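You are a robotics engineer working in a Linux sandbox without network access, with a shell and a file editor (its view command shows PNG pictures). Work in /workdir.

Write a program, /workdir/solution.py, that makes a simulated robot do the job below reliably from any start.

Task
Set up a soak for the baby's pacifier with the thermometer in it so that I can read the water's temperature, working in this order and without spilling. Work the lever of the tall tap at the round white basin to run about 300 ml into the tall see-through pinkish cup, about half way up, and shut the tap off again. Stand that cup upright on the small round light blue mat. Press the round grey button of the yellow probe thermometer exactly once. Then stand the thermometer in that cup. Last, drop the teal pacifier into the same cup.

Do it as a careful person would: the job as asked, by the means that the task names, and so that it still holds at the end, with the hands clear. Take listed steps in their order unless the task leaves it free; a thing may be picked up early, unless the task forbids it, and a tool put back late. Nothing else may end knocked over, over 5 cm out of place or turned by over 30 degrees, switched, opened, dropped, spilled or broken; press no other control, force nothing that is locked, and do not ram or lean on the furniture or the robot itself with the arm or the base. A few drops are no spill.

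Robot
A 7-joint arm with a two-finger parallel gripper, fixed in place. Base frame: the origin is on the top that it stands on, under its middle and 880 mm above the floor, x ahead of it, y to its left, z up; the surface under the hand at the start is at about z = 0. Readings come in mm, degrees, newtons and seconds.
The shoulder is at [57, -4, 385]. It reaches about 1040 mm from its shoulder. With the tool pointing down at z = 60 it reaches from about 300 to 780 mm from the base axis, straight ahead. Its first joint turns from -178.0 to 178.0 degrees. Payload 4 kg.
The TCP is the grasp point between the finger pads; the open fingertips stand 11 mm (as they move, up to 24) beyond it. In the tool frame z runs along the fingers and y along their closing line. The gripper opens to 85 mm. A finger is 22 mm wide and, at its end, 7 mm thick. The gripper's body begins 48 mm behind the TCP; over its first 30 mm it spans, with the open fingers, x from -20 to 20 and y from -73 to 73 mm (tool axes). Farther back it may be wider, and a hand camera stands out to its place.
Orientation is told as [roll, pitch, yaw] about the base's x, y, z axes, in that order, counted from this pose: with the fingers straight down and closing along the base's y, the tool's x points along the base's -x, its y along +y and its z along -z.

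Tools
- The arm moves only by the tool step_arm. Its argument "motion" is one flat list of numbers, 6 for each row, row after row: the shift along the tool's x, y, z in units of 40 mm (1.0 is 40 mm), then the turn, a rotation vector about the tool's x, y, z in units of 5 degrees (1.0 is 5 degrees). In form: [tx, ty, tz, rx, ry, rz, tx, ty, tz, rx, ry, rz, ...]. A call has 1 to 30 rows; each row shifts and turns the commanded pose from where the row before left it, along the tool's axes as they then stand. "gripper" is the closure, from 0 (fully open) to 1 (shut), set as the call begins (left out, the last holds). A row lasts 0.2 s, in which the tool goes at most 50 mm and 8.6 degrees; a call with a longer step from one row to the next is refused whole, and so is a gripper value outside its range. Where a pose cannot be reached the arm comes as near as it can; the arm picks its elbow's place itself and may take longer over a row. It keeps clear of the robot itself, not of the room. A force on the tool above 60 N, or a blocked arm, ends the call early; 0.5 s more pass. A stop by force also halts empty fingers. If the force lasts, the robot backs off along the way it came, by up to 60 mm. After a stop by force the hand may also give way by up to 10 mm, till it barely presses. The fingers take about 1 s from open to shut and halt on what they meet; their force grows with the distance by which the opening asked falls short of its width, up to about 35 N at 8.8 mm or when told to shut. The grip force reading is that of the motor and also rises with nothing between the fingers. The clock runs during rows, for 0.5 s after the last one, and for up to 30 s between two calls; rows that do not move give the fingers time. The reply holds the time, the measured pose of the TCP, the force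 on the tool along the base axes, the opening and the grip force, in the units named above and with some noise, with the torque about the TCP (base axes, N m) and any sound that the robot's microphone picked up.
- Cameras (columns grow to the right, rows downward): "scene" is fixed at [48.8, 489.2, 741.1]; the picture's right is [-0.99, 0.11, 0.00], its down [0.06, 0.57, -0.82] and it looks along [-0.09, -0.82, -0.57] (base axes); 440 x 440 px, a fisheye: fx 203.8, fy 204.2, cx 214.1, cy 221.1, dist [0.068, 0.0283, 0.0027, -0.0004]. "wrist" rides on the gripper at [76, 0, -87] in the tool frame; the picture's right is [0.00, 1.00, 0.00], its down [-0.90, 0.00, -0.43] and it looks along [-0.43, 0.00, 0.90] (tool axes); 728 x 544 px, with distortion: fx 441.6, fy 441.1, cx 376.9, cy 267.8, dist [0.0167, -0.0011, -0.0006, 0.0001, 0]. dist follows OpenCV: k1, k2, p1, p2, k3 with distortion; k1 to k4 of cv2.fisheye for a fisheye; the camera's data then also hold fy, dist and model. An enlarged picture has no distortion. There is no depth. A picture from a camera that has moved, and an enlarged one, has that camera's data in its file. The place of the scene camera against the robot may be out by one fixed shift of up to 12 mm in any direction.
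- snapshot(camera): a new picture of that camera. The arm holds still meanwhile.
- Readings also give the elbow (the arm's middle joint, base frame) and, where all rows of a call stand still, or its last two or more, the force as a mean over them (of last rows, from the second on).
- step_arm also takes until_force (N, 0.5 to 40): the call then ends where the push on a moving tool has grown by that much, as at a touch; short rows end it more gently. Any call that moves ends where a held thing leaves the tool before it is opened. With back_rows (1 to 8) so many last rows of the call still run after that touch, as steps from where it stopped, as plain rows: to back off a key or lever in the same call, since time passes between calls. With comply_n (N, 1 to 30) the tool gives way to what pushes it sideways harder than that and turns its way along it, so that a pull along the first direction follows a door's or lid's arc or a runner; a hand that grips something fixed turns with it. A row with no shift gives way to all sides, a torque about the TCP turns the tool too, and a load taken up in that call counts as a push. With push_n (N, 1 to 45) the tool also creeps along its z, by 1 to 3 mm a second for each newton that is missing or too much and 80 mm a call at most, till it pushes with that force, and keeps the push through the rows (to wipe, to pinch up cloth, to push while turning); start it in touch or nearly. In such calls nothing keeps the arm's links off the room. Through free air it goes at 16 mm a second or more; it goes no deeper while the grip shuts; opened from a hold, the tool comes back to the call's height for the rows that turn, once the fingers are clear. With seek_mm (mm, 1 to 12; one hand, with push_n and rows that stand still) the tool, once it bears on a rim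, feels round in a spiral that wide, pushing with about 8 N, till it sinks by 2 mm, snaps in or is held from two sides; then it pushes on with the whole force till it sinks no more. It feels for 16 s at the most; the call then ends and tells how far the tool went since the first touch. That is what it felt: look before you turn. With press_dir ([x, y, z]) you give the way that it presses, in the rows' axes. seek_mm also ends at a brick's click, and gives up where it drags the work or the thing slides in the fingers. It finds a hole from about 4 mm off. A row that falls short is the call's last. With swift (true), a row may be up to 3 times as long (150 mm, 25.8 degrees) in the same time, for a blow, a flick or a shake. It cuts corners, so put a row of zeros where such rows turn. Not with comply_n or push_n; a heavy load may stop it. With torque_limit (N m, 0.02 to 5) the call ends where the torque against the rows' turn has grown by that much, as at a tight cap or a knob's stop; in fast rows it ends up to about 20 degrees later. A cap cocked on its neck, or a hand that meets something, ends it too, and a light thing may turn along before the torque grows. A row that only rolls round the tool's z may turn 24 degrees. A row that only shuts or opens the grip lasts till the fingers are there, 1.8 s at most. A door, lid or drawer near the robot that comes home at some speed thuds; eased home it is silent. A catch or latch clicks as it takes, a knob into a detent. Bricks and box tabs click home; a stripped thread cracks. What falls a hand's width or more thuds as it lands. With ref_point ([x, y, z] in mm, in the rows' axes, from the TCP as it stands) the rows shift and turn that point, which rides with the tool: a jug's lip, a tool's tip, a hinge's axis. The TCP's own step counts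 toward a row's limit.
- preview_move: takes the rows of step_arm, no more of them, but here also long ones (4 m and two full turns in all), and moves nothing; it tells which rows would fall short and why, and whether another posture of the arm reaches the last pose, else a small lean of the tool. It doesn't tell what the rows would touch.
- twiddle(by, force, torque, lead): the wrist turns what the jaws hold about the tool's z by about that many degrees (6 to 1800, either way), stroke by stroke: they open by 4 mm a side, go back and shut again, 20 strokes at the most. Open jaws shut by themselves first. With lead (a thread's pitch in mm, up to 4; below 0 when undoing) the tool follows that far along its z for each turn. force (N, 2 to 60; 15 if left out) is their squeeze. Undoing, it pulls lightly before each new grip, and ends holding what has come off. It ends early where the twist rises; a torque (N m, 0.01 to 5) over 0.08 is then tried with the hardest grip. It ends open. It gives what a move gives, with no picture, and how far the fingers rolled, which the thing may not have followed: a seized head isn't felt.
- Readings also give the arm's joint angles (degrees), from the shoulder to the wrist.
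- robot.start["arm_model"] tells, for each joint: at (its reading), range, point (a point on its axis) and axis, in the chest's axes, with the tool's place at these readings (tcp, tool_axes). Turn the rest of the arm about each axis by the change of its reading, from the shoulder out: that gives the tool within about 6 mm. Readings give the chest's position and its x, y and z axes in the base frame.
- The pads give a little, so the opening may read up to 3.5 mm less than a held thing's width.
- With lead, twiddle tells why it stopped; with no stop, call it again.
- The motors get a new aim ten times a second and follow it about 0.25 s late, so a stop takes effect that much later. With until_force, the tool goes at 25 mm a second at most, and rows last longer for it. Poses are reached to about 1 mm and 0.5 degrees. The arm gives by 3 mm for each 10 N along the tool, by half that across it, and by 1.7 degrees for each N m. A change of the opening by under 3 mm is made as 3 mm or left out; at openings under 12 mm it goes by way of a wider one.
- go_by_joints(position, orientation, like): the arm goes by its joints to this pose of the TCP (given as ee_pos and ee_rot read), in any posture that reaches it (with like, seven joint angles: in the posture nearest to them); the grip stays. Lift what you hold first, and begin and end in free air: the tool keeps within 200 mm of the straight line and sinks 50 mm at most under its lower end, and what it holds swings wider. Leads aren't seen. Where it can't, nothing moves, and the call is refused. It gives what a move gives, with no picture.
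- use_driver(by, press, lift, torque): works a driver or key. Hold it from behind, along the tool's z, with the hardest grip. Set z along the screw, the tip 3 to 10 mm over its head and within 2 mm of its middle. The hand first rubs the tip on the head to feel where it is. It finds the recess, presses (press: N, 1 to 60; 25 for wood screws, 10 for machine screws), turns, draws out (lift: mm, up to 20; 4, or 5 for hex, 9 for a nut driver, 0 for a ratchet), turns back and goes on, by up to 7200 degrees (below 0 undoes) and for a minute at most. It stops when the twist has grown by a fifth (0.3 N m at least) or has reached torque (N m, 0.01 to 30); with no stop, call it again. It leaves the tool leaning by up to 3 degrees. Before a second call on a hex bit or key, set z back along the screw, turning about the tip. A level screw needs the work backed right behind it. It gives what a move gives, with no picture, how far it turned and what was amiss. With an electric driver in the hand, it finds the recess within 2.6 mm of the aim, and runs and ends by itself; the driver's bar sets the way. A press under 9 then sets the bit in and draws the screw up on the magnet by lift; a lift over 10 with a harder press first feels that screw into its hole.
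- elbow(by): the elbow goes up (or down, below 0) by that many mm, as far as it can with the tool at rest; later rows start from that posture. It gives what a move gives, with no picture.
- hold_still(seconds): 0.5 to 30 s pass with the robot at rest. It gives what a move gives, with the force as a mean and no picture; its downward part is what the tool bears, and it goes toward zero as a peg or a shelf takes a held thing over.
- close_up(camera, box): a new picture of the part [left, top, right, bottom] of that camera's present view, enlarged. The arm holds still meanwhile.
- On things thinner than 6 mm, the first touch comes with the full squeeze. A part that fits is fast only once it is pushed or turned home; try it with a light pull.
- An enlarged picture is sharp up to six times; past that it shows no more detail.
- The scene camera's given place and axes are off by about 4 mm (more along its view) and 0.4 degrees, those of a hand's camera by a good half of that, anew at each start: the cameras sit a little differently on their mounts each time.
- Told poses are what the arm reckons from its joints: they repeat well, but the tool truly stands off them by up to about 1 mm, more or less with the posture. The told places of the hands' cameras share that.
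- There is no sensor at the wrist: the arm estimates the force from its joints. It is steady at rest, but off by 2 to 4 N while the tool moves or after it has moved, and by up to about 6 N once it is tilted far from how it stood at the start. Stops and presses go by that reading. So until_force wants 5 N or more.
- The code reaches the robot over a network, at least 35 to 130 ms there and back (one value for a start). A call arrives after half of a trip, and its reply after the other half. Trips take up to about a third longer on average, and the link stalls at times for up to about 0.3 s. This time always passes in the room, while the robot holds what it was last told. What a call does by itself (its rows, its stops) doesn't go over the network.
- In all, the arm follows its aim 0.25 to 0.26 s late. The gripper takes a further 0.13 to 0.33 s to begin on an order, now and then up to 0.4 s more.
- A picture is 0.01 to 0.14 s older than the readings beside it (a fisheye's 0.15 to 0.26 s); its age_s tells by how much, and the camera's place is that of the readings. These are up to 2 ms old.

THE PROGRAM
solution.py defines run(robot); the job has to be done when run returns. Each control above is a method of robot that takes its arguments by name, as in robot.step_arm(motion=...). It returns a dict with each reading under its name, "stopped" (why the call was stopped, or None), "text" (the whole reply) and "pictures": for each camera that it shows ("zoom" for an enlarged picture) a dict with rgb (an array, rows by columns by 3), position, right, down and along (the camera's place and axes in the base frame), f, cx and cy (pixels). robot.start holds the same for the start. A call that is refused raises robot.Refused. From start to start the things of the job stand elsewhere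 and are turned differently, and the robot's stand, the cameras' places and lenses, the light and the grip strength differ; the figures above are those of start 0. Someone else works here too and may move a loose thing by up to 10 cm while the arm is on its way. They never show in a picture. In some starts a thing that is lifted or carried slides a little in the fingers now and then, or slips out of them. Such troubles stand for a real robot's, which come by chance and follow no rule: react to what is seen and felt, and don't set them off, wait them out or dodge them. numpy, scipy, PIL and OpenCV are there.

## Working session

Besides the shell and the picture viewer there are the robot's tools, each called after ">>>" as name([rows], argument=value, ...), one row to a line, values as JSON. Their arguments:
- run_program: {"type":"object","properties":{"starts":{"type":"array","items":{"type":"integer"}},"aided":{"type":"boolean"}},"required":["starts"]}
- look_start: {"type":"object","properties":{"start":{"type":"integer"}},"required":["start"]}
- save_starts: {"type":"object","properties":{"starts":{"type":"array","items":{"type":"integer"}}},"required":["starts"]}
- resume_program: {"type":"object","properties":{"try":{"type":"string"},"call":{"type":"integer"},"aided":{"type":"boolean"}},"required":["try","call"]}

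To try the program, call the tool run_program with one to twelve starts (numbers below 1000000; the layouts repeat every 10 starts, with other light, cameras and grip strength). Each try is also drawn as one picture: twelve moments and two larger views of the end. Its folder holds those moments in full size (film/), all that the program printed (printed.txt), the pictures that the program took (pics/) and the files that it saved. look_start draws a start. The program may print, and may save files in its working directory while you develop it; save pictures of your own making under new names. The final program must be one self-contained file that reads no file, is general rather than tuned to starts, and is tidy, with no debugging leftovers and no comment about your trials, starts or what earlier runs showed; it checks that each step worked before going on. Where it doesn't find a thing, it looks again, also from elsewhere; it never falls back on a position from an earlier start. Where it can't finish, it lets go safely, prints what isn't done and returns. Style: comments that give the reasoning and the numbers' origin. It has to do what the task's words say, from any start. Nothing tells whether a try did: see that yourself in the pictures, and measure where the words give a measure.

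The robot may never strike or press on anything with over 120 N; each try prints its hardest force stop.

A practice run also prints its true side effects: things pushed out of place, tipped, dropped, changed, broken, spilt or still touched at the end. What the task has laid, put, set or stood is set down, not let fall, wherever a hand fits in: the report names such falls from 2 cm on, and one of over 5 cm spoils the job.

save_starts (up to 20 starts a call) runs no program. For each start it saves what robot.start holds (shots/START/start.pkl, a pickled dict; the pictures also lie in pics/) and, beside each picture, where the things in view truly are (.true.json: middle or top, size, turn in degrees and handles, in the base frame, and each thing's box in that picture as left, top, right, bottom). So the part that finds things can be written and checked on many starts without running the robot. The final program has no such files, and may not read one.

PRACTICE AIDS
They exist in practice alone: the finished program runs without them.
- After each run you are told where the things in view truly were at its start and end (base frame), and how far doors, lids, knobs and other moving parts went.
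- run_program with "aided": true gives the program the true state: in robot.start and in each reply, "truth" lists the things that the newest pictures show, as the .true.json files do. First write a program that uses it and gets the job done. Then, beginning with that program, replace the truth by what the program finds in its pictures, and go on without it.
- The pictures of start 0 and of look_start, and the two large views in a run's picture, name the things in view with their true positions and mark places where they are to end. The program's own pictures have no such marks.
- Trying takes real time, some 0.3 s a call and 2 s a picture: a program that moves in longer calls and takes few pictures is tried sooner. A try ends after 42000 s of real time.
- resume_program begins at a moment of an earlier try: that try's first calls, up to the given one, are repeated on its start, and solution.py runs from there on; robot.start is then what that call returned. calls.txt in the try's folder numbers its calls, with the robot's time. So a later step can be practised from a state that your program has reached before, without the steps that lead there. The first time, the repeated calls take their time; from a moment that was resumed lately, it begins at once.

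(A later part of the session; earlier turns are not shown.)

```bash
cd /workdir; cat src/a_base.py src/b_arm.py
```

```text
"""Fill the cup at the tap, stand it on the mat, and put the thermometer and the pacifier in.

Everything is found with the wrist camera, by laying the known outline of a thing over the
picture. Free moves are checked against a model of the arm and of what was seen on the counter.
Lengths are in mm and angles in degrees, in the robot's base frame unless said otherwise.
"""
import itertools
from collections import namedtuple

import cv2
import numpy as np
from scipy import ndimage
from scipy.interpolate import interp1d
from scipy.spatial import cKDTree
from scipy.spatial.transform import Rotation, Slerp

UP = np.array([0.0, 0.0, 1.0])
TOOL_DOWN = np.diag([-1.0, 1.0, -1.0])   # the pose from which roll, pitch and yaw are counted
CAMERA_AT = np.array([76.0, 0.0, -87.0])  # wrist camera in the tool frame, from the data sheet
CAMERA_DIP = 25.5                         # it looks this far in toward the fingers
FULL_OPENING = 85.0

# Shapes of the things, as measured in wrist pictures.
CUP_HEIGHT, CUP_FOOT_R, CUP_RIM_R = 135.0, 36.0, 49.5
CUP_WALL, CUP_FLOOR = 1.5, 3.0
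MAT_R, MAT_HEIGHT = 46.0, 4.0
BULB_R, BULB_HEIGHT = 8.5, 26.0  # the pacifier's teat, when it lies on its shield
SHIELD_RADII, SHIELD_HEIGHT = np.array([20.0, 14.5, 0.0]), 7.0  # the ring adds 19 across it
# The thermometer in its own frame: from its middle, x toward the tip and z out of the display.
BODY_ENDS, BODY_HALF_WIDTH, TIP = (-85.0, -5.0), 14.0, np.array([85.0, 0.0, 0.0])
BUTTON, BUTTON_R, DISPLAY = np.array([-73.0, 0.0, 11.0]), 6.0, np.array([-31.0, 0.0, 8.0])
GRIP_AT = -70.0  # held near its end, it reaches the cup's floor with the fingers above the rim
BASIN_R, BASIN_HEIGHT, BASIN_FLOOR = 195.0, 111.0, 12.0
DRAIN_R, DRAIN_HEIGHT = 20.0, 10.0
# Radius and height, up the basin's inside and down its outside.
BASIN_PROFILE = [(0, 8), (105, 8), (150, 40), (178, 85), (184, 111), (195, 111), (181, 55), (145, 15)]

# The tap in the basin's frame: origin under the drain, x along the wall (away from the lever's
# side), y away from the wall. Each tube is a centre line and a radius.
SPOUT = np.array([0.0, -70.0, 330.0])
TAP_TUBES = [
    ([(0, -250, 20), (0, -250, 158)], 20.0),
    ([(0, -250, 170), (0, -250, 345)], 10.5),
    ([(0, -228, 379), (0, -175, 401.5)], 10.5),
    ([(0, -145, 401.5), (0, -92, 379)], 10.5),
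    ([(0, -70, 355), (0, -70, 332)], 10.5),
]
# The lever is a pin that stands on its pivot when shut, and opens by tipping toward y.
LEVER_PIVOT, LEVER_PIN, LEVER_R = np.array([-35.0, -250.0, 135.0]), np.array([-4.5, 0.0, 89.0]), 5.5
WALL_Y = -385.0  # the front of the plugs in the wall
SHELVES = ((-np.inf, -np.inf, 455.0), (-335.0, -222.0, np.inf))  # opposite corners, basin's frame
ROBOT_FOOT = ((-np.inf, -130.0, -np.inf), (120.0, 215.0, 100.0))  # the same, in the base frame


class Failed(Exception):
    """A step of the job has gone wrong."""


class NoWay(Failed):
    """No move to where the arm should go is both in reach and clear."""


# ---------------------------------------------------------------- geometry

def heading(azimuth):
    """Level unit vector(s) at an azimuth."""
    a = np.radians(azimuth)
    return np.stack([np.cos(a), np.sin(a), np.zeros_like(a)], axis=-1)


def azimuth_of(v):
    return float(np.degrees(np.arctan2(v[1], v[0])))


def turn(axis, angle):
    return Rotation.from_rotvec(np.asarray(axis, float) * angle, degrees=True).as_matrix()


def tool_axes(azimuth, tilt, lean=0.0):
    """Tool pointing `tilt` from straight down toward `azimuth`, the camera on that side.

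    `lean` then rolls it about the level line toward the azimuth.
    """
    ahead, t = heading(azimuth), np.radians(tilt)
    z = np.sin(t) * ahead - np.cos(t) * UP
    x = np.cos(t) * ahead + np.sin(t) * UP
    return turn(ahead, lean) @ np.column_stack([x, np.cross(z, x), z])


def camera_pose(target, azimuth, slant, distance):
    """Tool pose whose camera looks at `target` toward `azimuth`, `slant` from straight down.

    The target shows 8 degrees above the picture's middle, as the fingers fill its lower part.
    """
    axes = tool_axes(azimuth, slant + CAMERA_DIP - 8)
    eye = target - distance * tool_axes(azimuth, slant)[:, 2]
    return eye - axes @ CAMERA_AT, axes


def at_height(p, z):
    return np.array([p[0], p[1], z], float)


def level_distance(a, b):
    return np.linalg.norm((np.asarray(a) - np.asarray(b))[..., :2], axis=-1)


def box_distance(points, box):
    return np.linalg.norm(points - np.clip(points, *box), axis=-1)


def polyline(corners, step):
    """Points about `step` apart along straight pieces."""
    corners = np.asarray(corners, float)
    return np.vstack([np.linspace(a, b, int(np.linalg.norm(b - a) / step) + 2)
                      for a, b in zip(corners, corners[1:])])


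def lathe(profile, step=7.0):
    """Points on the surface that a (radius, height) profile sweeps about the z axis."""
    return np.vstack([r * heading(np.linspace(0, 360, int(2 * np.pi * r / step) + 1,
                                              endpoint=False)) + z * UP
                      for r, z in polyline(profile, step)])


def cup_radius(height):
    return CUP_FOOT_R + (CUP_RIM_R - CUP_FOOT_R) * height / CUP_HEIGHT


def water_volume(level):
    """Millilitres in the cup when the water stands `level` above its foot (a cone's frustum)."""
    r0, r1 = cup_radius(CUP_FLOOR) - CUP_WALL, cup_radius(level) - CUP_WALL
    return np.pi * (level - CUP_FLOOR) * (r0 * r0 + r0 * r1 + r1 * r1) / 3000.0


class Basin:
    """The basin's frame: where its drain is and which way the counter runs."""

    def __init__(self, x, y, azimuth):
        self.origin, self.azimuth = np.array([x, y, 0.0]), float(azimuth)
        self.axes = turn(UP, azimuth)

    def to_base(self, p):
        return np.asarray(p, float) @ self.axes.T + self.origin

    def from_base(self, p):
        return (np.asarray(p, float) - self.origin) @ self.axes

    def holds(self, place):
        return level_distance(place, self.origin) < BASIN_R - CUP_RIM_R

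    def beside(self, foot, gap):
        """`foot`; or, where a cup there would be within `gap` of the rim, the nearest place farther out."""
        least = 0.0 if self.holds(foot) else BASIN_R + cup_radius(BASIN_HEIGHT) + gap
        return foot + heading(azimuth_of(foot - self.origin)) * max(least - level_distance(foot, self.origin), 0)


def finger_reach(opening):
    """How far the fingertips stand beyond the TCP: 11 mm open and 24 mm shut, along an arc."""
    return 24.0 - 13.0 * (opening / FULL_OPENING) ** 2.5


def hand_spheres(opening):
    """Spheres (x, y, z, radius; tool frame) that cover fingers, knuckles, body and cameras."""
    tip, half = finger_reach(opening), opening / 2
    knuckle = 42.0 + 10.0 * opening / FULL_OPENING  # the hand is 127 wide shut and 146 open
    one_side = [(x, half + 5, tip - back, 7) for x in (-5, 5) for back in (6, 18, 31)]
    one_side += [(0, half + 12, tip - 46, 15), (0, (half + 12 + knuckle) / 2, tip - 58, 19),
                 (0, knuckle, -66, 22), (0, 22, -68, 22), (55, 28, -160, 25)]
    one_side += [(-44, 11, z, 14) for z in (-93, -112)]  # the box on the hand's back
    middle = [(0, 0, -105, 40), (0, 0, -140, 44), (78, 0, -98, 25), (50, 0, -115, 15),
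              (60, 0, -160, 25)]
    one_side = np.array(one_side, float)
    return np.vstack([one_side, one_side * [1, -1, 1, 1], middle])


# ---------------------------------------------------------------- the arm and its surroundings

NO_LOAD = np.zeros((0, 4))
UPPER_ARM, FOREARM = 420.8, 314.3  # between the joints' axes in the arm's model
STRETCH = UPPER_ARM + FOREARM


def tightness(gaps):
    """The cost of passing close to something: what was seen may be a few mm off."""
    return np.maximum(25 - gaps, 0) ** 2 / 10


def strain(stretch):
    """The cost of reaching far: with the elbow bent by under 40 degrees the shoulder sags and lags."""
    return np.maximum(stretch - STRETCH * np.cos(np.radians(40 / 2)), 0) / 3


class Kinematics:
    """The arm's model, for many postures (rows of seven joint angles) at once."""

    def __init__(self, start):
        model, chest = start["arm_model"], np.array(start["chest axes"]).T
        origin = np.array(start["chest position"])
        self.home = np.array(model["at"])
        self.low, self.high = np.array(model["range"]).T
        self.points = np.array(model["point"]) @ chest.T + origin
        self.axes = np.array(model["axis"]) @ chest.T
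        self.axes /= np.linalg.norm(self.axes, axis=1, keepdims=True)
        self.tcp = chest @ model["tcp"] + origin
        self.tool = Rotation.from_matrix(chest @ np.array(model["tool_axes"]).T).as_matrix()

    def forward(self, q):
        """TCP, tool axes, and a point and direction of each joint's axis."""
        angles = np.radians(q - self.home)
        rot, shift = np.tile(np.eye(3), (len(q), 1, 1)), np.zeros((len(q), 3))
        points, axes = [], []
        for point, axis, angle in zip(self.points, self.axes, angles.T):
            points.append(rot @ point + shift)
            axes.append(rot @ axis)
            rot = rot @ Rotation.from_rotvec(np.outer(angle, axis)).as_matrix()
            shift = points[-1] - rot @ point
        return rot @ self.tcp + shift, rot @ self.tool, np.stack(points, 1), np.stack(axes, 1)

    def solve(self, q, position, axes, steps, tidy=0.0):
        """Move postures to a pose by the least joint motion, which is also what step_arm does.

        `tidy` draws the spare freedom toward an elbow on top and a wrist in mid range.
        Returns the postures and whether each arrived, 2 degrees inside the joints' ranges.
        """
        arm = 300.0  # weighs a shift against a turn
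        for step in range(steps + 1):
            tcp, tool, points, joints = self.forward(q)
            twist = Rotation.from_matrix(axes @ tool.transpose(0, 2, 1)).as_rotvec()
            error = np.hstack([(position - tcp) / arm, twist])
            if step == steps:
                return q, np.linalg.norm(error, axis=1) < 0.006
            moves = np.concatenate([np.cross(joints, tcp[:, None] - points) / arm, joints], 2)
            inverse = moves @ np.linalg.inv(moves.transpose(0, 2, 1) @ moves + 1e-3 * np.eye(6))
            change = np.degrees(inverse @ error[..., None])[..., 0]
            if step < steps - 6:
                pull = -tidy * (q * [0, 0, 1, 0, 0.3, 0, 0.3])[..., None]
                change += (pull - inverse @ (moves.transpose(0, 2, 1) @ pull))[..., 0]
            change /= np.maximum(1, np.abs(change).max(axis=1, keepdims=True) / 20)
            q = np.clip(q + change, self.low + 2, self.high - 2)

    def spheres(self, q, hand):
        """Centres (postures x spheres x 3) and radii that cover the hand and the arm's links."""
        tcp, tool, points, _ = self.forward(q)
        centres = [tcp[:, None] + hand[:, :3] @ tool.transpose(0, 2, 1)]
        radii = [hand[:, 3]]
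        for inner, outer, count, radius in ((5, 6, 5, 46), (3, 5, 7, 49), (2, 3, 4, 56)):
            share = np.linspace(0, 0.85, count)[:, None]
            centres.append(points[:, [inner]] * (1 - share) + points[:, [outer]] * share)
            radii.append(np.full(count, radius))
        return np.concatenate(centres, 1), np.concatenate(radii)


class Room:
    """What the arm has to keep clear of: the counter, the wall, and named clouds of points."""

    FAR = 60.0  # gaps wider than this all count the same
    LOW = 42.0  # false matches on flat things reach about this high

    def __init__(self):
        self.basin, self.clouds = None, {}
        self.edges = np.zeros((0, 3))  # what stereo has shown of the things on the counter
        self.floor = 260.0             # till then, the hand stays above any bottle or toothbrush

    def set(self, name, points):
        self.clouds[name] = cKDTree(points)

    def forget(self, name):
        self.clouds.pop(name, None)

    def set_basin(self, basin):
        self.basin = basin
        self.set("basin", basin.to_base(lathe(BASIN_PROFILE)))
        line = polyline([p for corners, _ in TAP_TUBES for p in corners], 6.0)
        radius = np.where(line[:, 2] < 170, 20.0, 11.0)[:, None]
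        self.set("tap", basin.to_base(np.vstack(
            [line + radius * d for d in np.vstack([np.eye(3), -np.eye(3)])])))
        self.set("lever", basin.to_base(polyline([LEVER_PIVOT, LEVER_PIVOT + LEVER_PIN], 6)))

    def add_edges(self, points):
        """Take in edge points, without those of basin, tap, wall and robot, whose shape is known."""
        local = self.basin.from_base(points)
        new = ((level_distance(local, [0, 0, 0]) > BASIN_R + 12) & (local[:, 1] > WALL_Y + 20)
               & (level_distance(local, LEVER_PIVOT + [25, 0, 0]) > 50)
               & (box_distance(points * [1, 1, 0], ROBOT_FOOT) > 15))
        self.keep_edges(np.vstack([self.edges, points[new]]))

    def set_thing(self, name, points):
        """One of the job's things is kept track of by name, so its edges are not clutter."""
        self.set(name, points)
        own = ((cKDTree(points[:, :2]).query(self.edges[:, :2])[0] < 14)
               & (self.edges[:, 2] < max(1.3 * points[:, 2].max(), self.LOW)))
        self.keep_edges(self.edges[~own])

    def forget_low_edges(self, place):
        self.keep_edges(self.edges[(level_distance(self.edges, place) > 120) | (self.edges[:, 2] > self.LOW)])

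    def keep_edges(self, points):
        """Keep the highest edge in each 5 mm square, and count all under it as solid."""
        points = points[np.argsort(-points[:, 2])]
        self.edges = points[np.unique(np.round(points[:, :2] / 5), axis=0, return_index=True)[1]]
        solid = np.vstack([self.edges - depth * UP for depth in range(0, 280, 8)])
        self.set("clutter", solid[solid[:, 2] > 0])

    def crowded(self, place):
        """Whether something higher than the fingers are long stands within a hand's width of a place."""
        return np.any((level_distance(self.edges, place) < 150) & (self.edges[:, 2] > 60))

    def highest_near(self, places, radius):
        """For each place, the top of what stands within `radius`. The tap is passed under, not over."""
        points = np.vstack([tree.data for name, tree in self.clouds.items() if name not in ("tap", "lever")])
        return np.array([points[level_distance(points, p) < radius, 2].max(initial=0) for p in places])

    def hides(self, place, eyes, ignore):
        """For each eye, whether something reaches into its view of the 25 mm round a place."""
        shares = np.linspace(0.3, 0.8, 10)
        return self.gaps(place + shares[:, None] * (eyes[:, None] - place), 5 + 25 * (1 - shares), ignore) < 0

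    def gaps(self, centres, radii, ignore=()):
        """The narrowest gap between the spheres and anything else, for each posture."""
        gap = centres[..., 2] - (-np.inf if "counter" in ignore else self.floor)
        if self.basin is not None:
            local = self.basin.from_base(centres)
            gap = np.minimum(gap, np.minimum(local[..., 1] - WALL_Y, box_distance(local, SHELVES)))
< truncated lines 325-350 >
...gles"], float)
        self.opening = reply["width"]
        return reply

    def look(self):
        return View(self.robot.snapshot(camera="wrist")["pictures"]["wrist"], self)

    def grip(self, opening):
        self.take(self.robot.step_arm(motion=[0.0] * 12, gripper=1 - opening / FULL_OPENING))

    def follow(self, poses, start=None, **options):
        """One row for each pose, counted from `start` or from here. Returns why it stopped, or None."""
        rows, (p, axes) = [], start or (self.position, self.axes)
        for next_p, next_axes in poses:
            rows.append([*axes.T @ (next_p - p) / 40,
                         *Rotation.from_matrix(axes.T @ next_axes).as_rotvec(degrees=True) / 5])
            p, axes = next_p, next_axes
        for first in range(0, len(rows), 30):
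            reply = self.take(self.robot.step_arm(motion=np.ravel(rows[first:first + 30]).tolist(), **options))
            if reply["stopped"]:
                return reply["stopped"]
        return None

    def steps_along(self, way, speed, smooth):
        """Poses 0.2 s apart on straight lines through a way's poses; if `smooth`, slow at start and end."""
        points = np.array([self.position] + [p for p, _ in way])
        turns = Rotation.from_matrix([self.axes] + [axes for _, axes in way])
        # A degree of turn counts as 6 mm, so that both limits of a row are met at about 240 mm/s.
        lengths = np.maximum(np.linalg.norm(np.diff(points, axis=0), axis=1),
                             6 * np.degrees((turns[1:] * turns[:-1].inv()).magnitude()))
        marks = np.r_[0, np.cumsum(np.maximum(lengths, 0.01))]
        count = int(marks[-1] * (np.pi / 2 if smooth else 1) / (0.2 * speed)) + 1
        shares = np.arange(1, count + 1) / count
        steps = marks[-1] * ((1 - np.cos(np.pi * shares)) / 2 if smooth else shares)
        return list(zip(interp1d(marks, points, axis=0)(steps), Slerp(marks, turns)(steps).as_matrix()))

    def glide(self, way, speed):
        """A move through a way's poses that has to arrive."""
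        stopped = self.follow(self.steps_along(way, speed, smooth=True))
        if stopped or np.linalg.norm(self.position - way[-1][0]) > 12:
            raise Failed(f"the arm did not get to {np.round(way[-1][0])} ({stopped or 'out of reach'})")

    def move(self, position, axes=None, speed=200.0):
        self.glide([(position, self.axes if axes is None else axes)], speed)

    def feel(self, position, axes=None, speed=25.0, force=6.0):
        """A slow straight move that ends at a touch. Returns whether it touched."""
        poses = self.steps_along([(position, self.axes if axes is None else axes)], speed, smooth=False)
        return self.follow(poses, until_force=force) is not None

    def hand(self, opening=None, load=None):
        return np.vstack([hand_spheres(self.opening if opening is None else opening),
                          self.load if load is None else load])

    def gaps(self, q, ignore=(), **hand):
        hand = self.hand(**hand)
        centres, radii = self.model.spheres(q, hand)
        # The robot's foot and its column, 55 mm round the first joint, are in the hand's way only.
        near, first_joint = centres[:, :len(hand)], self.model.points[0]
        column = box_distance(near, [at_height(first_joint, z) for z in (0, self.model.points[1][2])]) - 55
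        own = (np.minimum(column, box_distance(near, ROBOT_FOOT)) - hand[:, 3]).min(axis=1)
        return np.minimum(own, self.room.gaps(centres, radii, ignore))

    def trace(self, q, ways):
        """Postures along straight moves through each way's poses, and which ways can be done."""
        postures, done = [q], np.ones(len(q), bool)
        for leg in range(len(ways[0])):
            p0, axes0 = self.model.forward(q)[:2]
            p1, axes1 = (np.array([way[leg][k] for way in ways]) for k in (0, 1))
            twist = Rotation.from_matrix(axes1 @ axes0.transpose(0, 2, 1)).as_rotvec()
            count = int(max(np.linalg.norm(p1 - p0, axis=1).max() / 25, np.abs(twist).max() / 0.1)) + 1
            for s in np.arange(1, count + 1) / count:
                axes = Rotation.from_rotvec(s * twist).as_matrix() @ axes0
                q, arrived = self.model.solve(q, p0 + s * (p1 - p0), axes, 5)
                postures.append(q)
                done &= arrived
        return np.stack(postures, 1), done

    def doubt(self, ways):
        """The cost of ending like a way that has failed: within 60 mm and 45 degrees of it."""
        places, turns = np.array([way[-1][0] for way in ways]), Rotation.from_matrix([way[-1][1] for way in ways])
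        cost = np.zeros(len(ways))
        for place, axes in self.failed_goals:
            angles = np.degrees((turns * Rotation.from_matrix(axes).inv()).magnitude())
            cost += np.maximum(45 - angles, 0) * (np.linalg.norm(places - place, axis=1) < 60)
        return cost

    def shortlist(self, ways, costs, gap, ignore=(), **hand):
        """Numbers of the most promising ways, judged quickly by hand and forearm with the elbow on top."""
        hand, model = self.hand(**hand), self.model
        p, axes = (np.array([[pose[k] for pose in way] for way in ways]) for k in (0, 1))
        wrist = p + axes @ model.tool.T @ (model.points[5] - model.tcp)
        stretch = np.linalg.norm(model.points[1] - wrist, axis=2, keepdims=True)
        inward = (model.points[1] - wrist) / stretch
        upward = (UP - inward * inward[..., 2:]) / np.sqrt(1 - inward[..., 2:] ** 2)
        cosine = np.clip((FOREARM ** 2 + stretch ** 2 - UPPER_ARM ** 2) / (2 * FOREARM * stretch), -1, 1)
        to_elbow = cosine * inward + np.sqrt(1 - cosine ** 2) * upward
        forearm = wrist[:, :, None] + to_elbow[:, :, None] * np.arange(0, 250, 50)[:, None]
        centres = np.concatenate([p[:, :, None] + hand[:, :3] @ np.swapaxes(axes, -1, -2), forearm], axis=2)
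        radii = np.tile(np.r_[hand[:, 3], np.full(5, 42)], p.shape[1])
        gaps = self.room.gaps(centres.reshape(len(ways), -1, 3), radii, ignore)
        stretch = stretch.max(axis=(1, 2))
        cost = np.array(costs) + tightness(gaps) + strain(stretch)
        return [i for i in np.argsort(cost) if gaps[i] > gap - 3 and stretch[i] < STRETCH + 5][:120]

    def postures_for(self, ways, numbers):
        """Distinct postures at the first poses of the ways with these numbers, and each one's number."""
        # Seeds: elbow on top with the wrist rolled to either side, and the present posture.
        wrists = ((0, 30, 0), (0, 30, 120), (0, 30, -120), (80, -30, 60), (-80, -30, -60))
        seeds = np.array([[[azimuth_of(ways[i][0][0]), 45, 0, 95, *wrist] for wrist in wrists] + [self.joints]
                          for i in numbers]).reshape(-1, 7)
        index = np.repeat(numbers, len(wrists) + 1)
        p, axes = (np.array([ways[i][0][k] for i in index]) for k in (0, 1))
        q, arrived = self.model.solve(seeds, p, axes, 40, tidy=0.2)
        # The elbow stays on top and ahead, away from the shelves and from the camera's pole.
        arrived &= (q[:, 1] > -3) & (np.abs(q[:, 2]) < 45)
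        _, distinct = np.unique(np.c_[index, np.round(q / 15)][arrived], axis=0, return_index=True)
        return q[arrived][distinct], index[arrived][distinct]

    def rank(self, q, index, ways, costs, gap=3.0, **check):
        """Of postures and their ways (lists of poses), those in reach and clear, the best first."""
        if len(q):
            postures, done = self.trace(q, [ways[i] for i in index])
            postures, index = postures[done], index[done]
        if not len(index):
            return []
        gaps = self.gaps(postures.reshape(-1, 7), **check).reshape(len(index), -1).min(axis=1)
        spare = np.minimum(postures - self.model.low, self.model.high - postures).min(axis=(1, 2))
        # A point of cost stands for about 10 degrees of joint travel. An untwisted arm is
        # preferred, as it leaves room for the straight moves that follow.
        stretch = STRETCH * np.cos(np.radians(postures[..., 3].min(axis=1) / 2))
        cost = (np.array(costs)[index] + tightness(gaps) + strain(stretch) + np.maximum(12 - spare, 0)
                + np.abs(postures[:, 0] - self.joints).max(axis=1) / 10
                + np.abs(postures[:, 0, [2, 4]]).sum(axis=1) / 15)
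        return [(index[i], postures[i, 0]) for i in np.argsort(cost) if gaps[i] >= gap]

    def route(self, goal):
        """Postures that lead to `goal` by clear straight lines in joint space, or None."""
        ends = np.array([self.joints, goal])
        end_points, end_gaps = self.model.forward(ends)[0], self.gaps(ends)

        def clear(q):
            # The gap may be as narrow as it is at either end, but has to widen from there to 30.
            away = np.linalg.norm(self.model.forward(q)[0][:, None] - end_points, axis=2)
            return self.gaps(q) >= np.minimum((end_gaps - 4 + away / 10).min(axis=1), 30)

        def leg_clear(a, b):  # steps of 2 degrees are 25 mm at the hand
            return clear(np.linspace(a, b, int(np.abs(b - a).max() / 2) + 2)).all()

        if leg_clear(*ends):
            return [goal]
        for spread in (10, 20, 35):
            share = self.random.uniform(0.1, 0.9, (60, 1))
            vias = self.joints + share * (goal - self.joints) + self.random.normal(0, spread, (60, 7))
            vias[:, 1] -= spread  # a more upright upper arm lifts the hand
            vias = np.clip(vias, self.model.low + 5, self.model.high - 5)
            vias = vias[clear(vias) & (vias[:, 1] > -3)]
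            for via in sorted(vias, key=lambda via: np.linalg.norm(via - ends, axis=1).sum()):
                if leg_clear(self.joints, via) and leg_clear(via, goal):
                    return [via, goal]
        return None

    def swing(self, goal):
        """Go to a posture along the straight line in joint space."""
        start = self.joints
        tcp, axes = self.model.forward(np.linspace(start, goal, 9))[:2]
        # go_by_joints refuses arcs that sink 50 mm or bulge 200 mm: those go in two halves.
        bulge = np.linalg.norm(tcp - np.linspace(tcp[0], tcp[-1], 9), axis=1).max()
        if bulge > 150 or tcp[:, 2].min() < min(tcp[0, 2], tcp[-1, 2]) - 35:
            self.swing((start + goal) / 2)
            return self.swing(goal)
        angles = Rotation.from_matrix(axes[-1] @ TOOL_DOWN).as_euler("xyz", degrees=True)
        reply = self.take(self.robot.go_by_joints(
            position=tcp[-1].tolist(), orientation=angles.tolist(), like=goal.tolist()))
        if reply["stopped"]:
            raise Failed(f"the arm was stopped on its way ({reply['stopped']})")

    def free_air_near(self, q, gap, **check):
        """A posture with room to swing in, one straight and clear move from `q`: upward and maybe aside."""
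        if self.gaps(q[None])[0] >= 35:
            return q
        p, axes = (part[0] for part in self.model.forward(q[None])[:2])
        sideways = np.vstack([np.zeros(3)] + [d * heading(np.arange(0, 360, 45)) for d in (25, 60, 120)])
        offsets = np.vstack([sideways + height * UP for height in (50, 100, 150)])
        postures, done = self.trace(np.tile(q, (len(offsets), 1)), [[(p + o, axes)] for o in offsets])
        gaps = self.gaps(postures.reshape(-1, 7), **check).reshape(len(offsets), -1).min(axis=1)
        cost = tightness(gaps) + tightness(self.gaps(postures[:, -1]) - 8) + np.linalg.norm(offsets, axis=1) / 50
        cost[~done | (gaps < gap)] = np.inf
        return postures[np.argmin(cost), -1] if np.isfinite(cost.min()) else q

    def reach(self, ways, costs, purpose, gap=3.0, **check):
        """Go to the first pose of the best way that can be got to, and return that way's number."""
        opening = self.opening if len(self.load) else check.get("opening", self.opening)
        if opening < self.opening - 3:  # the hand travels as narrow as it can
            self.grip(opening)
        costs = costs + self.doubt(ways)
        numbers = self.shortlist(ways, costs, min(gap, 3), **check)
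        ranked = self.rank(*self.postures_for(ways, numbers), ways, costs, gap, **check) if numbers else []
        for number, posture in ranked[:8]:
            route = self.route(self.free_air_near(posture, min(gap, 3), **check))
            if route is None:
                continue
            self.goal = ways[number][-1]
            try:
                for goal in route:
                    self.swing(goal)
            except self.robot.Refused:
                continue
            self.entry = self.position, self.axes
            if opening > self.opening + 3:
                self.grip(opening)
            if np.linalg.norm(self.position - ways[number][0][0]) > 3 and self.feel(*ways[number][0], force=10):
                self.move(*self.entry)
                raise Failed(f"the hand met something on its way to {purpose}")
            return number
        raise NoWay(f"the arm has no clear way to {purpose}")

    def choose(self, ways, costs, purpose, **check):
        """The best way that straight moves can follow from here. These keep a held cup upright."""
        postures = np.tile(self.joints, (len(ways), 1))
        ranked = self.rank(postures, np.arange(len(ways)), ways, costs + self.doubt(ways), **check)
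        if not ranked:
            raise NoWay(f"the arm has no clear way to {purpose}")
        self.goal = ways[ranked[0][0]][-1]
        return ways[ranked[0][0]]

    def aim(self, target, distance, slant=10.0, azimuth=None, offsets=((0, 0, 0),)):
        """Point the camera at `target`, about as asked. Returns the poses for the offsets."""
        azimuth = azimuth_of(target) if azimuth is None else azimuth
        changes = list(itertools.product((0, -20, 20, -45, 45), (0, 12, -12, 25, -25, -36),
                                         (0, 60, 130)))
        poses = [camera_pose(target, azimuth + a, slant + s, distance + d) for a, s, d in changes]
        ways = [[(p + offset, axes) for offset in offsets] for p, axes in poses]
        costs = [abs(a) / 4 + abs(s) / 1.5 + d / 6 for a, s, d in changes]
        opening = self.opening if len(self.load) else FULL_OPENING  # open fingers hide the least
        return ways[self.reach(ways, costs, f"look at {np.round(target)}", gap=20, opening=opening)]

    def look_at(self, target, distance, slant=10.0, azimuth=None):
        self.aim(target, distance, slant, azimuth)
        return self.look()

    def look_from_above(self, target, distance, azimuths, spread):
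        """Pictures from over a target: one from `spread` toward each azimuth, or for None from the middle."""
        offsets = [np.zeros(3) if a is None else spread * heading(a) for a in azimuths]
        views = []
        for pose in self.aim(target, distance, offsets=offsets):
            if views:
                self.move(*pose)
            views.append(self.look())
        return views
```

```bash
cd /workdir; cat src/c_view.py src/d_find.py
```

```text
# ---------------------------------------------------------------- pictures

class View:
    """A wrist picture without distortion, in colours that do not depend on the light.

    Its images are NaN where the fingers hide the view.
    """

    def __init__(self, picture, arm):
        self.eye = picture["position"] + arm.axes @ arm.camera_shift
        self.axes = np.column_stack([picture["right"], picture["down"], picture["along"]])
        self.lens = np.array([[picture["f"], 0, picture["cx"]],
                              [0, picture.get("fy", picture["f"]), picture["cy"]], [0, 0, 1]])
        self.size = picture["rgb"].shape[1::-1]
        maps = cv2.initUndistortRectifyMap(self.lens, np.array(picture.get("dist", np.zeros(5))),
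                                           None, self.lens, self.size, cv2.CV_32FC1)
        rgb = cv2.remap(cv2.GaussianBlur(np.float32(picture["rgb"]), (0, 0), 0.6), *maps,
                        cv2.INTER_LINEAR, borderValue=(np.nan,) * 3)
        self.unmasked = np.log(rgb.mean(axis=2) + 12)
        rgb[self.hand_mask(arm)] = np.nan
        # Logarithms turn shade into an offset. The brighter, colourless part of any picture here
        # is white tile or basin, which gives the colour of the light.
        log = np.log(rgb + 12)
        seen = log[::3, ::3].reshape(-1, 3)
        seen = seen[(seen.max(axis=1) < np.log(262)) & (np.ptp(seen, axis=1) < 0.3)]
        bright = seen[seen.mean(axis=1) >= np.median(seen.mean(axis=1))]
        red, green, blue = np.moveaxis(log - np.median(bright, axis=0), -1, 0)
        self.light = (red + green + blue) / 3
        self.red = red - green    # above 0 toward red, below 0 toward teal
        self.blue = blue - green  # above 0 toward blue, below 0 toward yellow
        self.metal = -self.light / 4 - 10 * blur(self.blue, 1.0)  # nickel is 0.04 yellower than tile
        self.yellow = -self.blue - np.maximum(self.red, 0)  # leaves out wood and the brown floor

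    def hand_mask(self, arm):
        """Where the fingers are: their outline in the tool frame, 2 mm too wide for mounting play."""
        mask = np.zeros(self.size[::-1], np.uint8)
        tip, half = finger_reach(arm.opening), arm.opening / 2
        for side in (-1, 1):
            pad = itertools.product((-12, 12), (half - 2, half + 9), (tip, tip - 42))
            link = [(x, half + y, tip - back) for x in (-12, 9)
                    for y, back in ((9, 14), (15, 32), (-2, 42), (18, 50))]
            knuckle = [(x, y, z) for x in (-20, 19) for y, z in
                       ((half - 1, tip - 44), (half + 16, tip - 46), (14, -58), (70, -62))]
            for part in (list(pad), link, knuckle):
                corners = arm.position + (np.array(part) * [1, side, 1]) @ arm.axes.T
                cv2.fillConvexPoly(mask, cv2.convexHull(np.int32(self.project(corners))), 1)
        return mask > 0

    def project(self, points):
        local = (points - self.eye) @ self.axes @ self.lens.T
        return np.clip(local[..., :2] / np.maximum(local[..., 2:], 1.0), -5000, 5000)

    def rays(self, pixels):
        """Directions through pixels, scaled to 1 along the view."""
        pixels = np.concatenate([pixels, np.ones_like(pixels)[..., :1]], axis=-1)
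        return pixels @ (self.axes @ np.linalg.inv(self.lens)).T

    def on_plane(self, pixels, z):
        rays = self.rays(pixels)
        return self.eye + rays * (z - self.eye[2]) / np.minimum(rays[..., 2:], -1e-3)

    def sample(self, image, points):
        """Values of one of this view's images where it shows these points; NaN where it does not."""
        pixels = self.project(points).reshape(-1, 2)
        padded = np.zeros((-(-len(pixels) // 1024) * 1024, 2), np.float32)  # remap wants short rows
        padded[:len(pixels)] = pixels
        values = cv2.remap(image, padded.reshape(-1, 1024, 2), None, cv2.INTER_LINEAR,
                           borderValue=np.nan)
        return values.ravel()[:len(pixels)].reshape(points.shape[:-1])


def blur(image, sigma):
    """A Gaussian mean that leaves NaNs out."""
    known = np.isfinite(image)
    weight = cv2.GaussianBlur(np.float32(known), (0, 0), sigma)
    return cv2.GaussianBlur(np.where(known, image, 0), (0, 0), sigma) / np.maximum(weight, 1e-3)


def edge_points(views):
    """Points in space on the edges that five pictures show: one, and two pairs on either side of it.

    Level planes are swept from the floor up; an edge lies on the plane on which the pictures agree.
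    Of each pair the better match counts, as an edge may be hidden from one side.
    """
    first = views[0]
    details = [np.float32(v.light - blur(v.light, 3)) for v in views]  # without the moving shadows
    detail = np.nan_to_num(details[0])
    slope = np.hypot(*np.gradient(cv2.GaussianBlur(first.light, (0, 0), 1.0)))
    rows, columns = np.nonzero(slope[::2, ::2] > 0.012)
    rows, columns = 2 * rows, 2 * columns
    # Even steps in 1/distance are even steps in the picture: about half a pixel each.
    heights = first.eye[2] - 1 / np.linspace(1 / 1500, 1 / max(first.eye[2] - 270, 170), 160)
    costs = np.empty((len(heights), len(rows)), np.float32)
    to_rays = first.axes @ np.linalg.inv(first.lens)
    for k, z in enumerate(heights):
        mismatch = []
        for view, other in zip(views[1:], details[1:]):
            plane = np.eye(3) + np.outer(first.eye - view.eye, UP) / (z - first.eye[2])
            warped = cv2.warpPerspective(other, view.lens @ view.axes.T @ plane @ to_rays, first.size,
                                         flags=cv2.INTER_LINEAR | cv2.WARP_INVERSE_MAP, borderValue=np.nan)
            hidden = np.isnan(warped)
            warped[hidden] = -detail[hidden]
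            unlike = cv2.blur((warped - detail) ** 2, (7, 7))[rows, columns]
            mismatch.append(unlike / (cv2.blur(warped ** 2 + detail ** 2, (7, 7))[rows, columns] + 1e-5))
        costs[k] = np.minimum(*mismatch[:2]) + np.minimum(*mismatch[2:])
    best, lowest = costs.argmin(axis=0), costs.min(axis=0)
    rival = np.where(np.abs(np.arange(len(heights))[:, None] - best) > 6, costs, 4).min(axis=0)
    sure = (lowest < 0.3) & (rival > 1.5 * lowest + 0.12)
    points = first.on_plane(np.c_[columns, rows][sure], heights[best[sure], None])
    # A false match stands alone, a true one among its neighbours along the edge.
    company = cKDTree(points).query_ball_point(points, 9.0, return_length=True)
    return points[(points[:, 2] > 12) & (company >= 8)]

# ---------------------------------------------------------------- finding things
# Each finder gives a score of up to 1: the share of the thing's outline that the picture bears out.

Sighting = namedtuple("Sighting", "place score angle", defaults=[0.0])
ROUND = heading(np.arange(0, 360, 7.5))


def contrast(view, image, points, outward, width, full):
    """Mean over an outline of how much `image` is higher inside it; `full` is a clear step."""
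    inside, outside = (view.sample(image, points + side * width * outward) for side in (-1, 1))
    return np.nan_to_num(np.tanh((inside - outside) / full)).mean(axis=-1)


def climb(score, start, spans):
    """Best parameters near `start`: a grid round the best so far, finer in each round.

    The first span is a length. Outlines are probed half that wide, and 1.5 mm at the last.
    """
    best, spans = np.array(start, float), np.array(spans, float)
    grid = np.array(list(itertools.product((0, -0.5, 0.5, -1, 1), repeat=len(best))))
    while True:
        trials = best + grid * spans
        scores = score(trials, max(spans[0] / 2, 1.5))
        best = trials[np.argmax(scores)]
        if spans[0] < 0.6:
            return best, scores.max()
        spans *= 0.6


def search(view, score, step, near=None):
    """Best place (x, y) on the counter for a round thing, anywhere in reach or `near` a point."""
    middle, half = (np.zeros(2), 1100) if near is None else (near[:2], 140)
    ticks = np.arange(-half, half, step)
    places = middle + np.stack(np.meshgrid(ticks, ticks), -1).reshape(-1, 2)
    pixels = view.project(raised(places, 0)[:, 0])
    places = places[np.all((pixels > 0) & (pixels < view.size), axis=1)
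                    & (level_distance(places, middle) < half)]
    if not len(places):
        return middle, 0.0
    scores = np.concatenate([score(part, step) for part in np.array_split(places, len(places) // 4000 + 1)])
    fits = []
    for _ in range(3):
        fits.append(climb(score, places[np.argmax(scores)], [step, step]))
        scores[level_distance(places, fits[-1][0]) < 40] = -1
    return max(fits, key=lambda fit: fit[1])


def raised(places, z):
    """Rows of (x, y, ...) as points at a height, shaped to have an outline added."""
    return np.c_[places[:, :2], np.full(len(places), z)][:, None]


def camera_shift(views, arm):
    """How far the camera sits from its told place (tool frame), by where the open fingers show.

    The last view is from the arm's present pose. The brightest of all leaves only the fingers dark.
    """
    dark = -np.fmax.reduce([view.unmasked for view in views])
    half, tip = arm.opening / 2, finger_reach(arm.opening)
    edges = [((8.3, half + 1.5, tip), (8.3, half + 6, tip), (0.8, 0, 0.6)),  # from, to, outward
             ((6, half, tip), (-7, half, tip), (0, -1, 0)),
             ((-11.3, half, tip - 5), (-11.3, half, tip - 30), (0, -1, 0))]
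    points = np.vstack([np.linspace(a, b, 10) for a, b, _ in edges])
    outward = np.repeat([edge[2] for edge in edges], 10, axis=0)
    points, outward = (np.vstack([v, v * [1, -1, 1]]) for v in (points, outward))

    def score(shifts, width):
        seen = arm.position + (points - shifts[:, None]) @ arm.axes.T
        return contrast(views[-1], dark, seen, outward @ arm.axes.T, width / 3, 1.0)

    return climb(score, np.zeros(3), [6, 6, 6])


def find_drain(view):
    """The drain: a dark disc on a plain white floor, with the basin's rim round it."""
    light = blur(view.light, 1.5)

    def score(places, width):
        middle = raised(places, DRAIN_HEIGHT)
        dark = contrast(view, -light, middle + DRAIN_R * ROUND[::2], ROUND[::2], max(width, 3), 0.25)
        floor = view.sample(light, middle + np.vstack([r * ROUND[::2] for r in (32, 48)]))
        plain = np.nan_to_num(np.exp(-floor.std(axis=1) / 0.15))
        return dark * plain

    place, strength = search(view, score, 7)
    rim = [view.sample(light, at_height(place, BASIN_HEIGHT) + (BASIN_R + d) * ROUND) for d in (-8, 0, 8)]
    marked = np.mean(np.ptp(rim, axis=0) > 0.05)
    return Sighting(at_height(place, 0), strength * min(1.0, 2 * marked))


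def tube_score(view, middle, along, radius, width, sides=(-1, 1)):
    """Outline of tubes of brushed nickel, which is darker and yellower than wall and basin.

    Of a tube that runs upward, side 1 is the right one.
    """
    right = np.cross(middle - view.eye, along)
    right /= np.linalg.norm(right, axis=-1, keepdims=True)
    return np.mean([contrast(view, view.metal, middle + radius * side * right, side * right, width, 0.3)
                    for side in sides], axis=0)


def tap_score(view, frames, width):
    """How well the tap above the basin's rim fits, for rows of the basin's (x, y, azimuth)."""
    rods = TAP_TUBES[1:] + [(LEVER_PIVOT + np.outer([0.3, 0.95], LEVER_PIN), LEVER_R)]
    lines = [polyline(corners, 10.0) for corners, _ in rods]
    radii = np.vstack([np.full((len(line), 1), rod[1]) for line, rod in zip(lines, rods)])
    along = np.vstack([np.gradient(line, axis=0) for line in lines])
    axes = Rotation.from_euler("z", frames[:, 2:], degrees=True).as_matrix().transpose(0, 2, 1)
    return tube_score(view, raised(frames, 0) + np.vstack(lines) @ axes, along @ axes, radii, width)


def fit_basin(views, start, spans):
    """The basin's frame, from the drain and the tap."""
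    def score(frames, width):
        drain = raised(frames, DRAIN_HEIGHT) + DRAIN_R * ROUND
        return np.mean([0.7 * tap_score(v, frames, width)
                        + 0.3 * contrast(v, -v.light, drain, ROUND, width, 0.3) for v in views], axis=0)

    frame, strength = climb(score, start, spans)
    return Basin(*frame), strength


def find_basin(view, drain):
    """Try the tap on all sides of the drain, then fit the whole."""
    frames = np.c_[np.tile(drain[:2], (360, 1)), np.arange(-180, 180)]
    return fit_basin([view], frames[np.argmax(tap_score(view, frames, 6))], [8, 8, 2])


def find_lever(view, basin):
    """Pivot and angle of a lever that is about shut.

    The pin's left edge may lie in front of the riser, so only its right edge counts, and the
    riser only from where it shows above the pin.
    """
    riser, riser_r = basin.to_base(np.linspace((0, -250, 205), (0, -250, 275), 12)), TAP_TUBES[1][1]

    def score(rows, width):  # rows hold a shift away from the wall, and the angle
        shift = rows[:, None, :1] * basin.axes[:, 1]
        pins = Rotation.from_euler("x", -rows[:, 1:], degrees=True).apply(LEVER_PIN)[:, None] @ basin.axes.T
        pin = basin.to_base(LEVER_PIVOT) + shift + np.linspace(0.35, 0.92, 12)[:, None] * pins
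        return (tube_score(view, riser + shift, UP, riser_r, width)
                + tube_score(view, pin, pins, LEVER_R, width, sides=[1])) / 2

    rows = np.array(list(itertools.product(np.arange(-10, 11, 2.0), np.arange(-2, 7, 2.0))))
    (shift, angle), strength = climb(score, rows[np.argmax(score(rows, 3))], [3, 3])
    return Sighting(basin.to_base(LEVER_PIVOT + [0, shift, 0]), strength, angle)


def cup_outline(view, feet):
    """The cup's silhouette: its foot where the wall faces the camera, elsewhere its rim."""
    foot = feet + CUP_FOOT_R * ROUND
    normal = ROUND - UP * (CUP_RIM_R - CUP_FOOT_R) / CUP_HEIGHT
    facing = np.sum(normal * (view.eye - foot), axis=-1, keepdims=True) > 0
    return np.where(facing, foot, feet + CUP_RIM_R * ROUND + CUP_HEIGHT * UP)


def pinkness(view):
    """The cup tints what is behind it pink by 0.05 to 0.15; the room's other pink things have 0.3.

    Teal and yellow are levelled off, so that they do not pass for the cup's surround.
    """
    return np.maximum(blur(view.red + view.blue, 1.5), -0.04) + 0 * view.light


def find_cup(view, near=None):
    """Middle of the upright cup's foot, on the counter or as high as `near`."""
    pink, foot_z = pinkness(view), 0.0 if near is None else near[2]

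    def score(places, width):
        feet = raised(places, foot_z)
        too_pink = (view.sample(pink, feet + lathe([(25, 10), (30, 120)], 40)) > 0.21).mean(axis=1)
        return contrast(view, pink, cup_outline(view, feet), ROUND, max(width, 4), 0.04) - too_pink

    place, strength = search(view, score, 8, near)
    return Sighting(at_height(place, foot_z), strength)


def pale_teal(view):
    """Near 1 for the mat's light blue-green, which is paler than the teal things."""
    return np.exp(-((view.red + 0.33) / 0.22) ** 2)


def find_mat(view, near=None):
    """Middle of the bare mat's top."""
    colour = pale_teal(view)

    def score(places, width):
        middle = raised(places, MAT_HEIGHT)
        filled = np.nan_to_num(view.sample(colour, middle + 20 * ROUND[::4])).mean(axis=1)
        return filled * contrast(view, colour, middle + MAT_R * ROUND, ROUND, width, 0.3)

    place, strength = search(view, score, 8, near)
    return Sighting(at_height(place, MAT_HEIGHT), strength)


def find_mat_under(view, foot):
    """Middle of the mat under or beside the cup, by the third or more of its edge that still shows."""
    colour = pale_teal(view)
    cv2.fillConvexPoly(colour, cv2.convexHull(np.int32(view.project(foot + CUP_POINTS))), np.nan)

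    def score(places, width):
        middle = raised(places, MAT_HEIGHT)
        shown = np.isfinite(view.sample(colour, middle + (MAT_R - width) * ROUND)).mean(axis=1)
        return contrast(view, colour, middle + MAT_R * ROUND, ROUND, width, 0.3) / np.maximum(shown, 1 / 3)

    place, strength = search(view, score, 4, foot)
    return Sighting(at_height(place, MAT_HEIGHT), strength)


def blobs(view, mask, z, smallest, largest):
    """The mask's patches of a given area (mm2), each as its pixels' points on the level z."""
    labels, _ = ndimage.label(mask)
    for number, box in enumerate(ndimage.find_objects(labels), 1):
        rows, columns = np.nonzero(labels[box] == number)
        points = view.on_plane(np.c_[columns + box[1].start, rows + box[0].start], z)
        depth = (points - view.eye) @ view.axes[:, 2]
        area = np.sum((depth / view.lens[0, 0]) ** 2 * depth / (view.eye[2] - z))
        if smallest < area < largest:
            yield points


def thermometer_score(view, origins, axes, width):
    """How well the thermometer fits, for rows of its middle and its axes (along, across, up)."""
    def place(points):
        return origins[:, None] + np.asarray(points, float) @ axes.transpose(0, 2, 1)

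    # The body's outline, but for where the display lies across it.
    side = [((u, v * BODY_HALF_WIDTH, 0), (0, v, 0)) for u in (-80, -72, -64, -56, -48, -17, -10) for v in (-1, 1)]
    side += [((u, v, 0), (d, 0, 0)) for u, d in zip(BODY_ENDS, (-1, 1)) for v in (-9, -5, 5, 9)]
    points, outward = place([s[0] for s in side]), place([s[1] for s in side]) - origins[:, None]
    facing = np.sum(outward * (view.eye - points), axis=-1, keepdims=True) > 0
    points = points + np.where(facing, -5, 5) * axes[:, None, :, 2]
    body = contrast(view, view.yellow, points, outward, width, 0.2)
    outward = ROUND[::4] @ axes.transpose(0, 2, 1)
    button = contrast(view, -view.yellow, place([BUTTON - 2 * UP]) + BUTTON_R * outward, outward, min(width, 3), 0.2)
    rod = place([(u, 0, 0) for u in range(5, 80, 8)])
    probe = np.minimum(*(contrast(view, -view.light, rod + 3 * across, across, 3, 0.2)
                         for across in (axes[:, None, :, 1], -axes[:, None, :, 1])))
    return 0.7 * body + 0.2 * button + 0.1 * probe


def find_thermometer(view, near=None):
    """The lying thermometer's middle, and the azimuth toward its tip."""
    def score(rows, width):  # rows hold the middle of the yellow body, which the pictures fix best
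        axes = Rotation.from_euler("z", rows[:, 2:], degrees=True).as_matrix()
        return thermometer_score(view, raised(rows, 7)[:, 0] - np.mean(BODY_ENDS) * axes[..., 0], axes, width)

    fits = [(np.zeros(3), 0.0)]
    # The body is 0.6 yellow, but only 0.17 where a lamp glares on it.
    for points in itertools.chain(*(blobs(view, view.yellow > least, 12, 400, 3500) for least in (0.35, 0.12))):
        # The patch is the longer part of the body, up to the display, or the whole body.
        middle = points.mean(axis=0)
        rows = np.array([[*(middle + shift * heading(a))[:2], a] for a in range(0, 360, 10) for shift in (0, 9, 18)])
        fits.append(climb(score, rows[np.argmax(score(rows, 5))], [8, 8, 8]))
    row, strength = max(fits, key=lambda fit: fit[1])
    return Sighting(at_height(row, 7) - np.mean(BODY_ENDS) * heading(row[2]), strength, row[2])


def thermometer_face(view, middles, axes, width=0.0):
    """What a picture shows on and round the thermometer's upper face: 1 for yellow, else 0."""
    face = np.array(list(itertools.product(np.arange(-95, 5, 1.5), np.arange(-19.5, 20, 1.5), [6.0])))
    yellow = blur(np.clip(view.yellow / 0.6, 0, 1), 1 + 2 * width) + 0 * view.light
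    return view.sample(yellow, middles[:, None] + face @ axes.transpose(0, 2, 1))


def fit_held_thermometer(first, first_pose, view, pose):
    """The held thermometer's pose (middle, axes) near `pose`, by its looks in a first picture.

    Between the pads it can only slide in their plane and turn about the closing line.
    """
    middle, axes = pose

    def poses(rows):  # shifts along it and out of its display, and a turn about the grip
        turned = axes @ Rotation.from_euler("y", rows[:, 2:], degrees=True).as_matrix()
        return middle + rows[:, :2] @ axes[:, ::2].T + GRIP_AT * (axes - turned)[..., 0], turned

    def score(rows, width):
        looks = thermometer_face(first, first_pose[0][None], first_pose[1][None], width - 1.5)
        unlike = np.ma.masked_invalid(thermometer_face(view, *poses(rows), width - 1.5) - looks) ** 2
        return 1 - unlike.mean(axis=1).filled(1) / np.nanvar(looks)

    row, strength = max((climb(score, [0, 0, angle], [10, 8, 10]) for angle in (0, -20, 20)),
                        key=lambda fit: fit[1])
    middles, turned = poses(row[None])
    return (middles[0], turned[0]), strength


def shield_angle(view, middle):
    """The azimuth of the long way of the pacifier's oval shield, whose outline the teat partly hides."""
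    def score(rows, width):
        axes = Rotation.from_euler("z", -rows[:, 2:], degrees=True).as_matrix()
        outline = raised(rows, SHIELD_HEIGHT) + SHIELD_RADII * ROUND @ axes
        return contrast(view, -view.red, outline, ROUND @ axes, width, 0.2)

    fits = [climb(score, [*middle[:2], angle], [6, 6, 30]) for angle in (0, 60, 120)]
    return max(fits, key=lambda fit: fit[1])[0][2]


def find_pacifier(view, near=None):
    """The teat's bulb: a round cream patch next to strong teal."""
    teal = blur(view.red, 1.0) + 0 * view.light < -0.45
    cream = (blur(view.blue, 1.0) < -0.16) & (view.red > -0.1)
    fits = [Sighting(np.zeros(3), 0.0)]
    for bulb in blobs(view, cream, BULB_HEIGHT, 70, 450):
        middle = bulb.mean(axis=0)
        for shield in blobs(view, teal, SHIELD_HEIGHT, 150, 1400):
            touching = cKDTree(view.project(shield)).query(view.project(bulb))[0].min() < 4
            if touching and np.ptp(shield, axis=0).max() < 55:
                rim = contrast(view, -view.blue, middle + BULB_R * ROUND, ROUND, 4, 0.15)
                fits.append(Sighting(middle, rim, shield_angle(view, middle)))
    return max(fits, key=lambda fit: fit.score)


def water_level(view, foot):
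    """Height of the water above the cup's foot: its surface is a disc darker and bluer than the cup."""
    wet = -blur(view.red, 1.0) * 3 - view.light

    def score(levels, width):
        radii = cup_radius(levels[:, :1, None]) - CUP_WALL
        return contrast(view, wet, foot + levels[:, :1, None] * UP + radii * ROUND, ROUND, width, 0.3)

    levels = np.arange(CUP_FLOOR, CUP_HEIGHT)[:, None]
    level, strength = climb(score, levels[np.argmax(score(levels, 2.5))], [3])
    return level[0], strength


def display_is_lit(view, thermometer):
    """The digits glow cyan on a black field; they cover about a quarter of it."""
    field = DISPLAY + np.array(list(itertools.product(np.arange(-7, 7, 0.5), np.arange(-15, 15, 0.5), [0])))
    points = thermometer.place + field @ turn(UP, thermometer.angle).T
    return np.mean((view.sample(view.red, points) < -0.15) & (view.sample(view.light, points) > -0.9)) > 0.04


def pacifier_colours(view):
    """Broad patches of the shield's teal or the teat's cream: not the digits, nor a fringe of yellow."""
    teal, cream = (view.red < -0.4) & (view.light < -0.3), (view.blue < -0.1) & (view.blue > -0.4)
    return ndimage.binary_opening(teal, np.ones((5, 5))) | ndimage.binary_opening(cream, np.ones((5, 5)))


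def coloured_lumps(views, colour, foot, heights):
    """Lumps of points in and round the cup, 4 mm apart, that have a colour in every one of the views."""
    ticks = np.arange(-88, 89, 4.0)
    points = foot + np.stack(np.meshgrid(ticks, ticks, np.arange(*heights, 4.0)), axis=-1)
    shown = np.all([view.sample(np.float32(colour(view)), points) > 0.5 for view in views], axis=0)
    labels, count = ndimage.label(ndimage.binary_dilation(shown, iterations=2))  # bridges the display
    return [points[shown & (labels == number)] for number in range(1, count + 1)]
```

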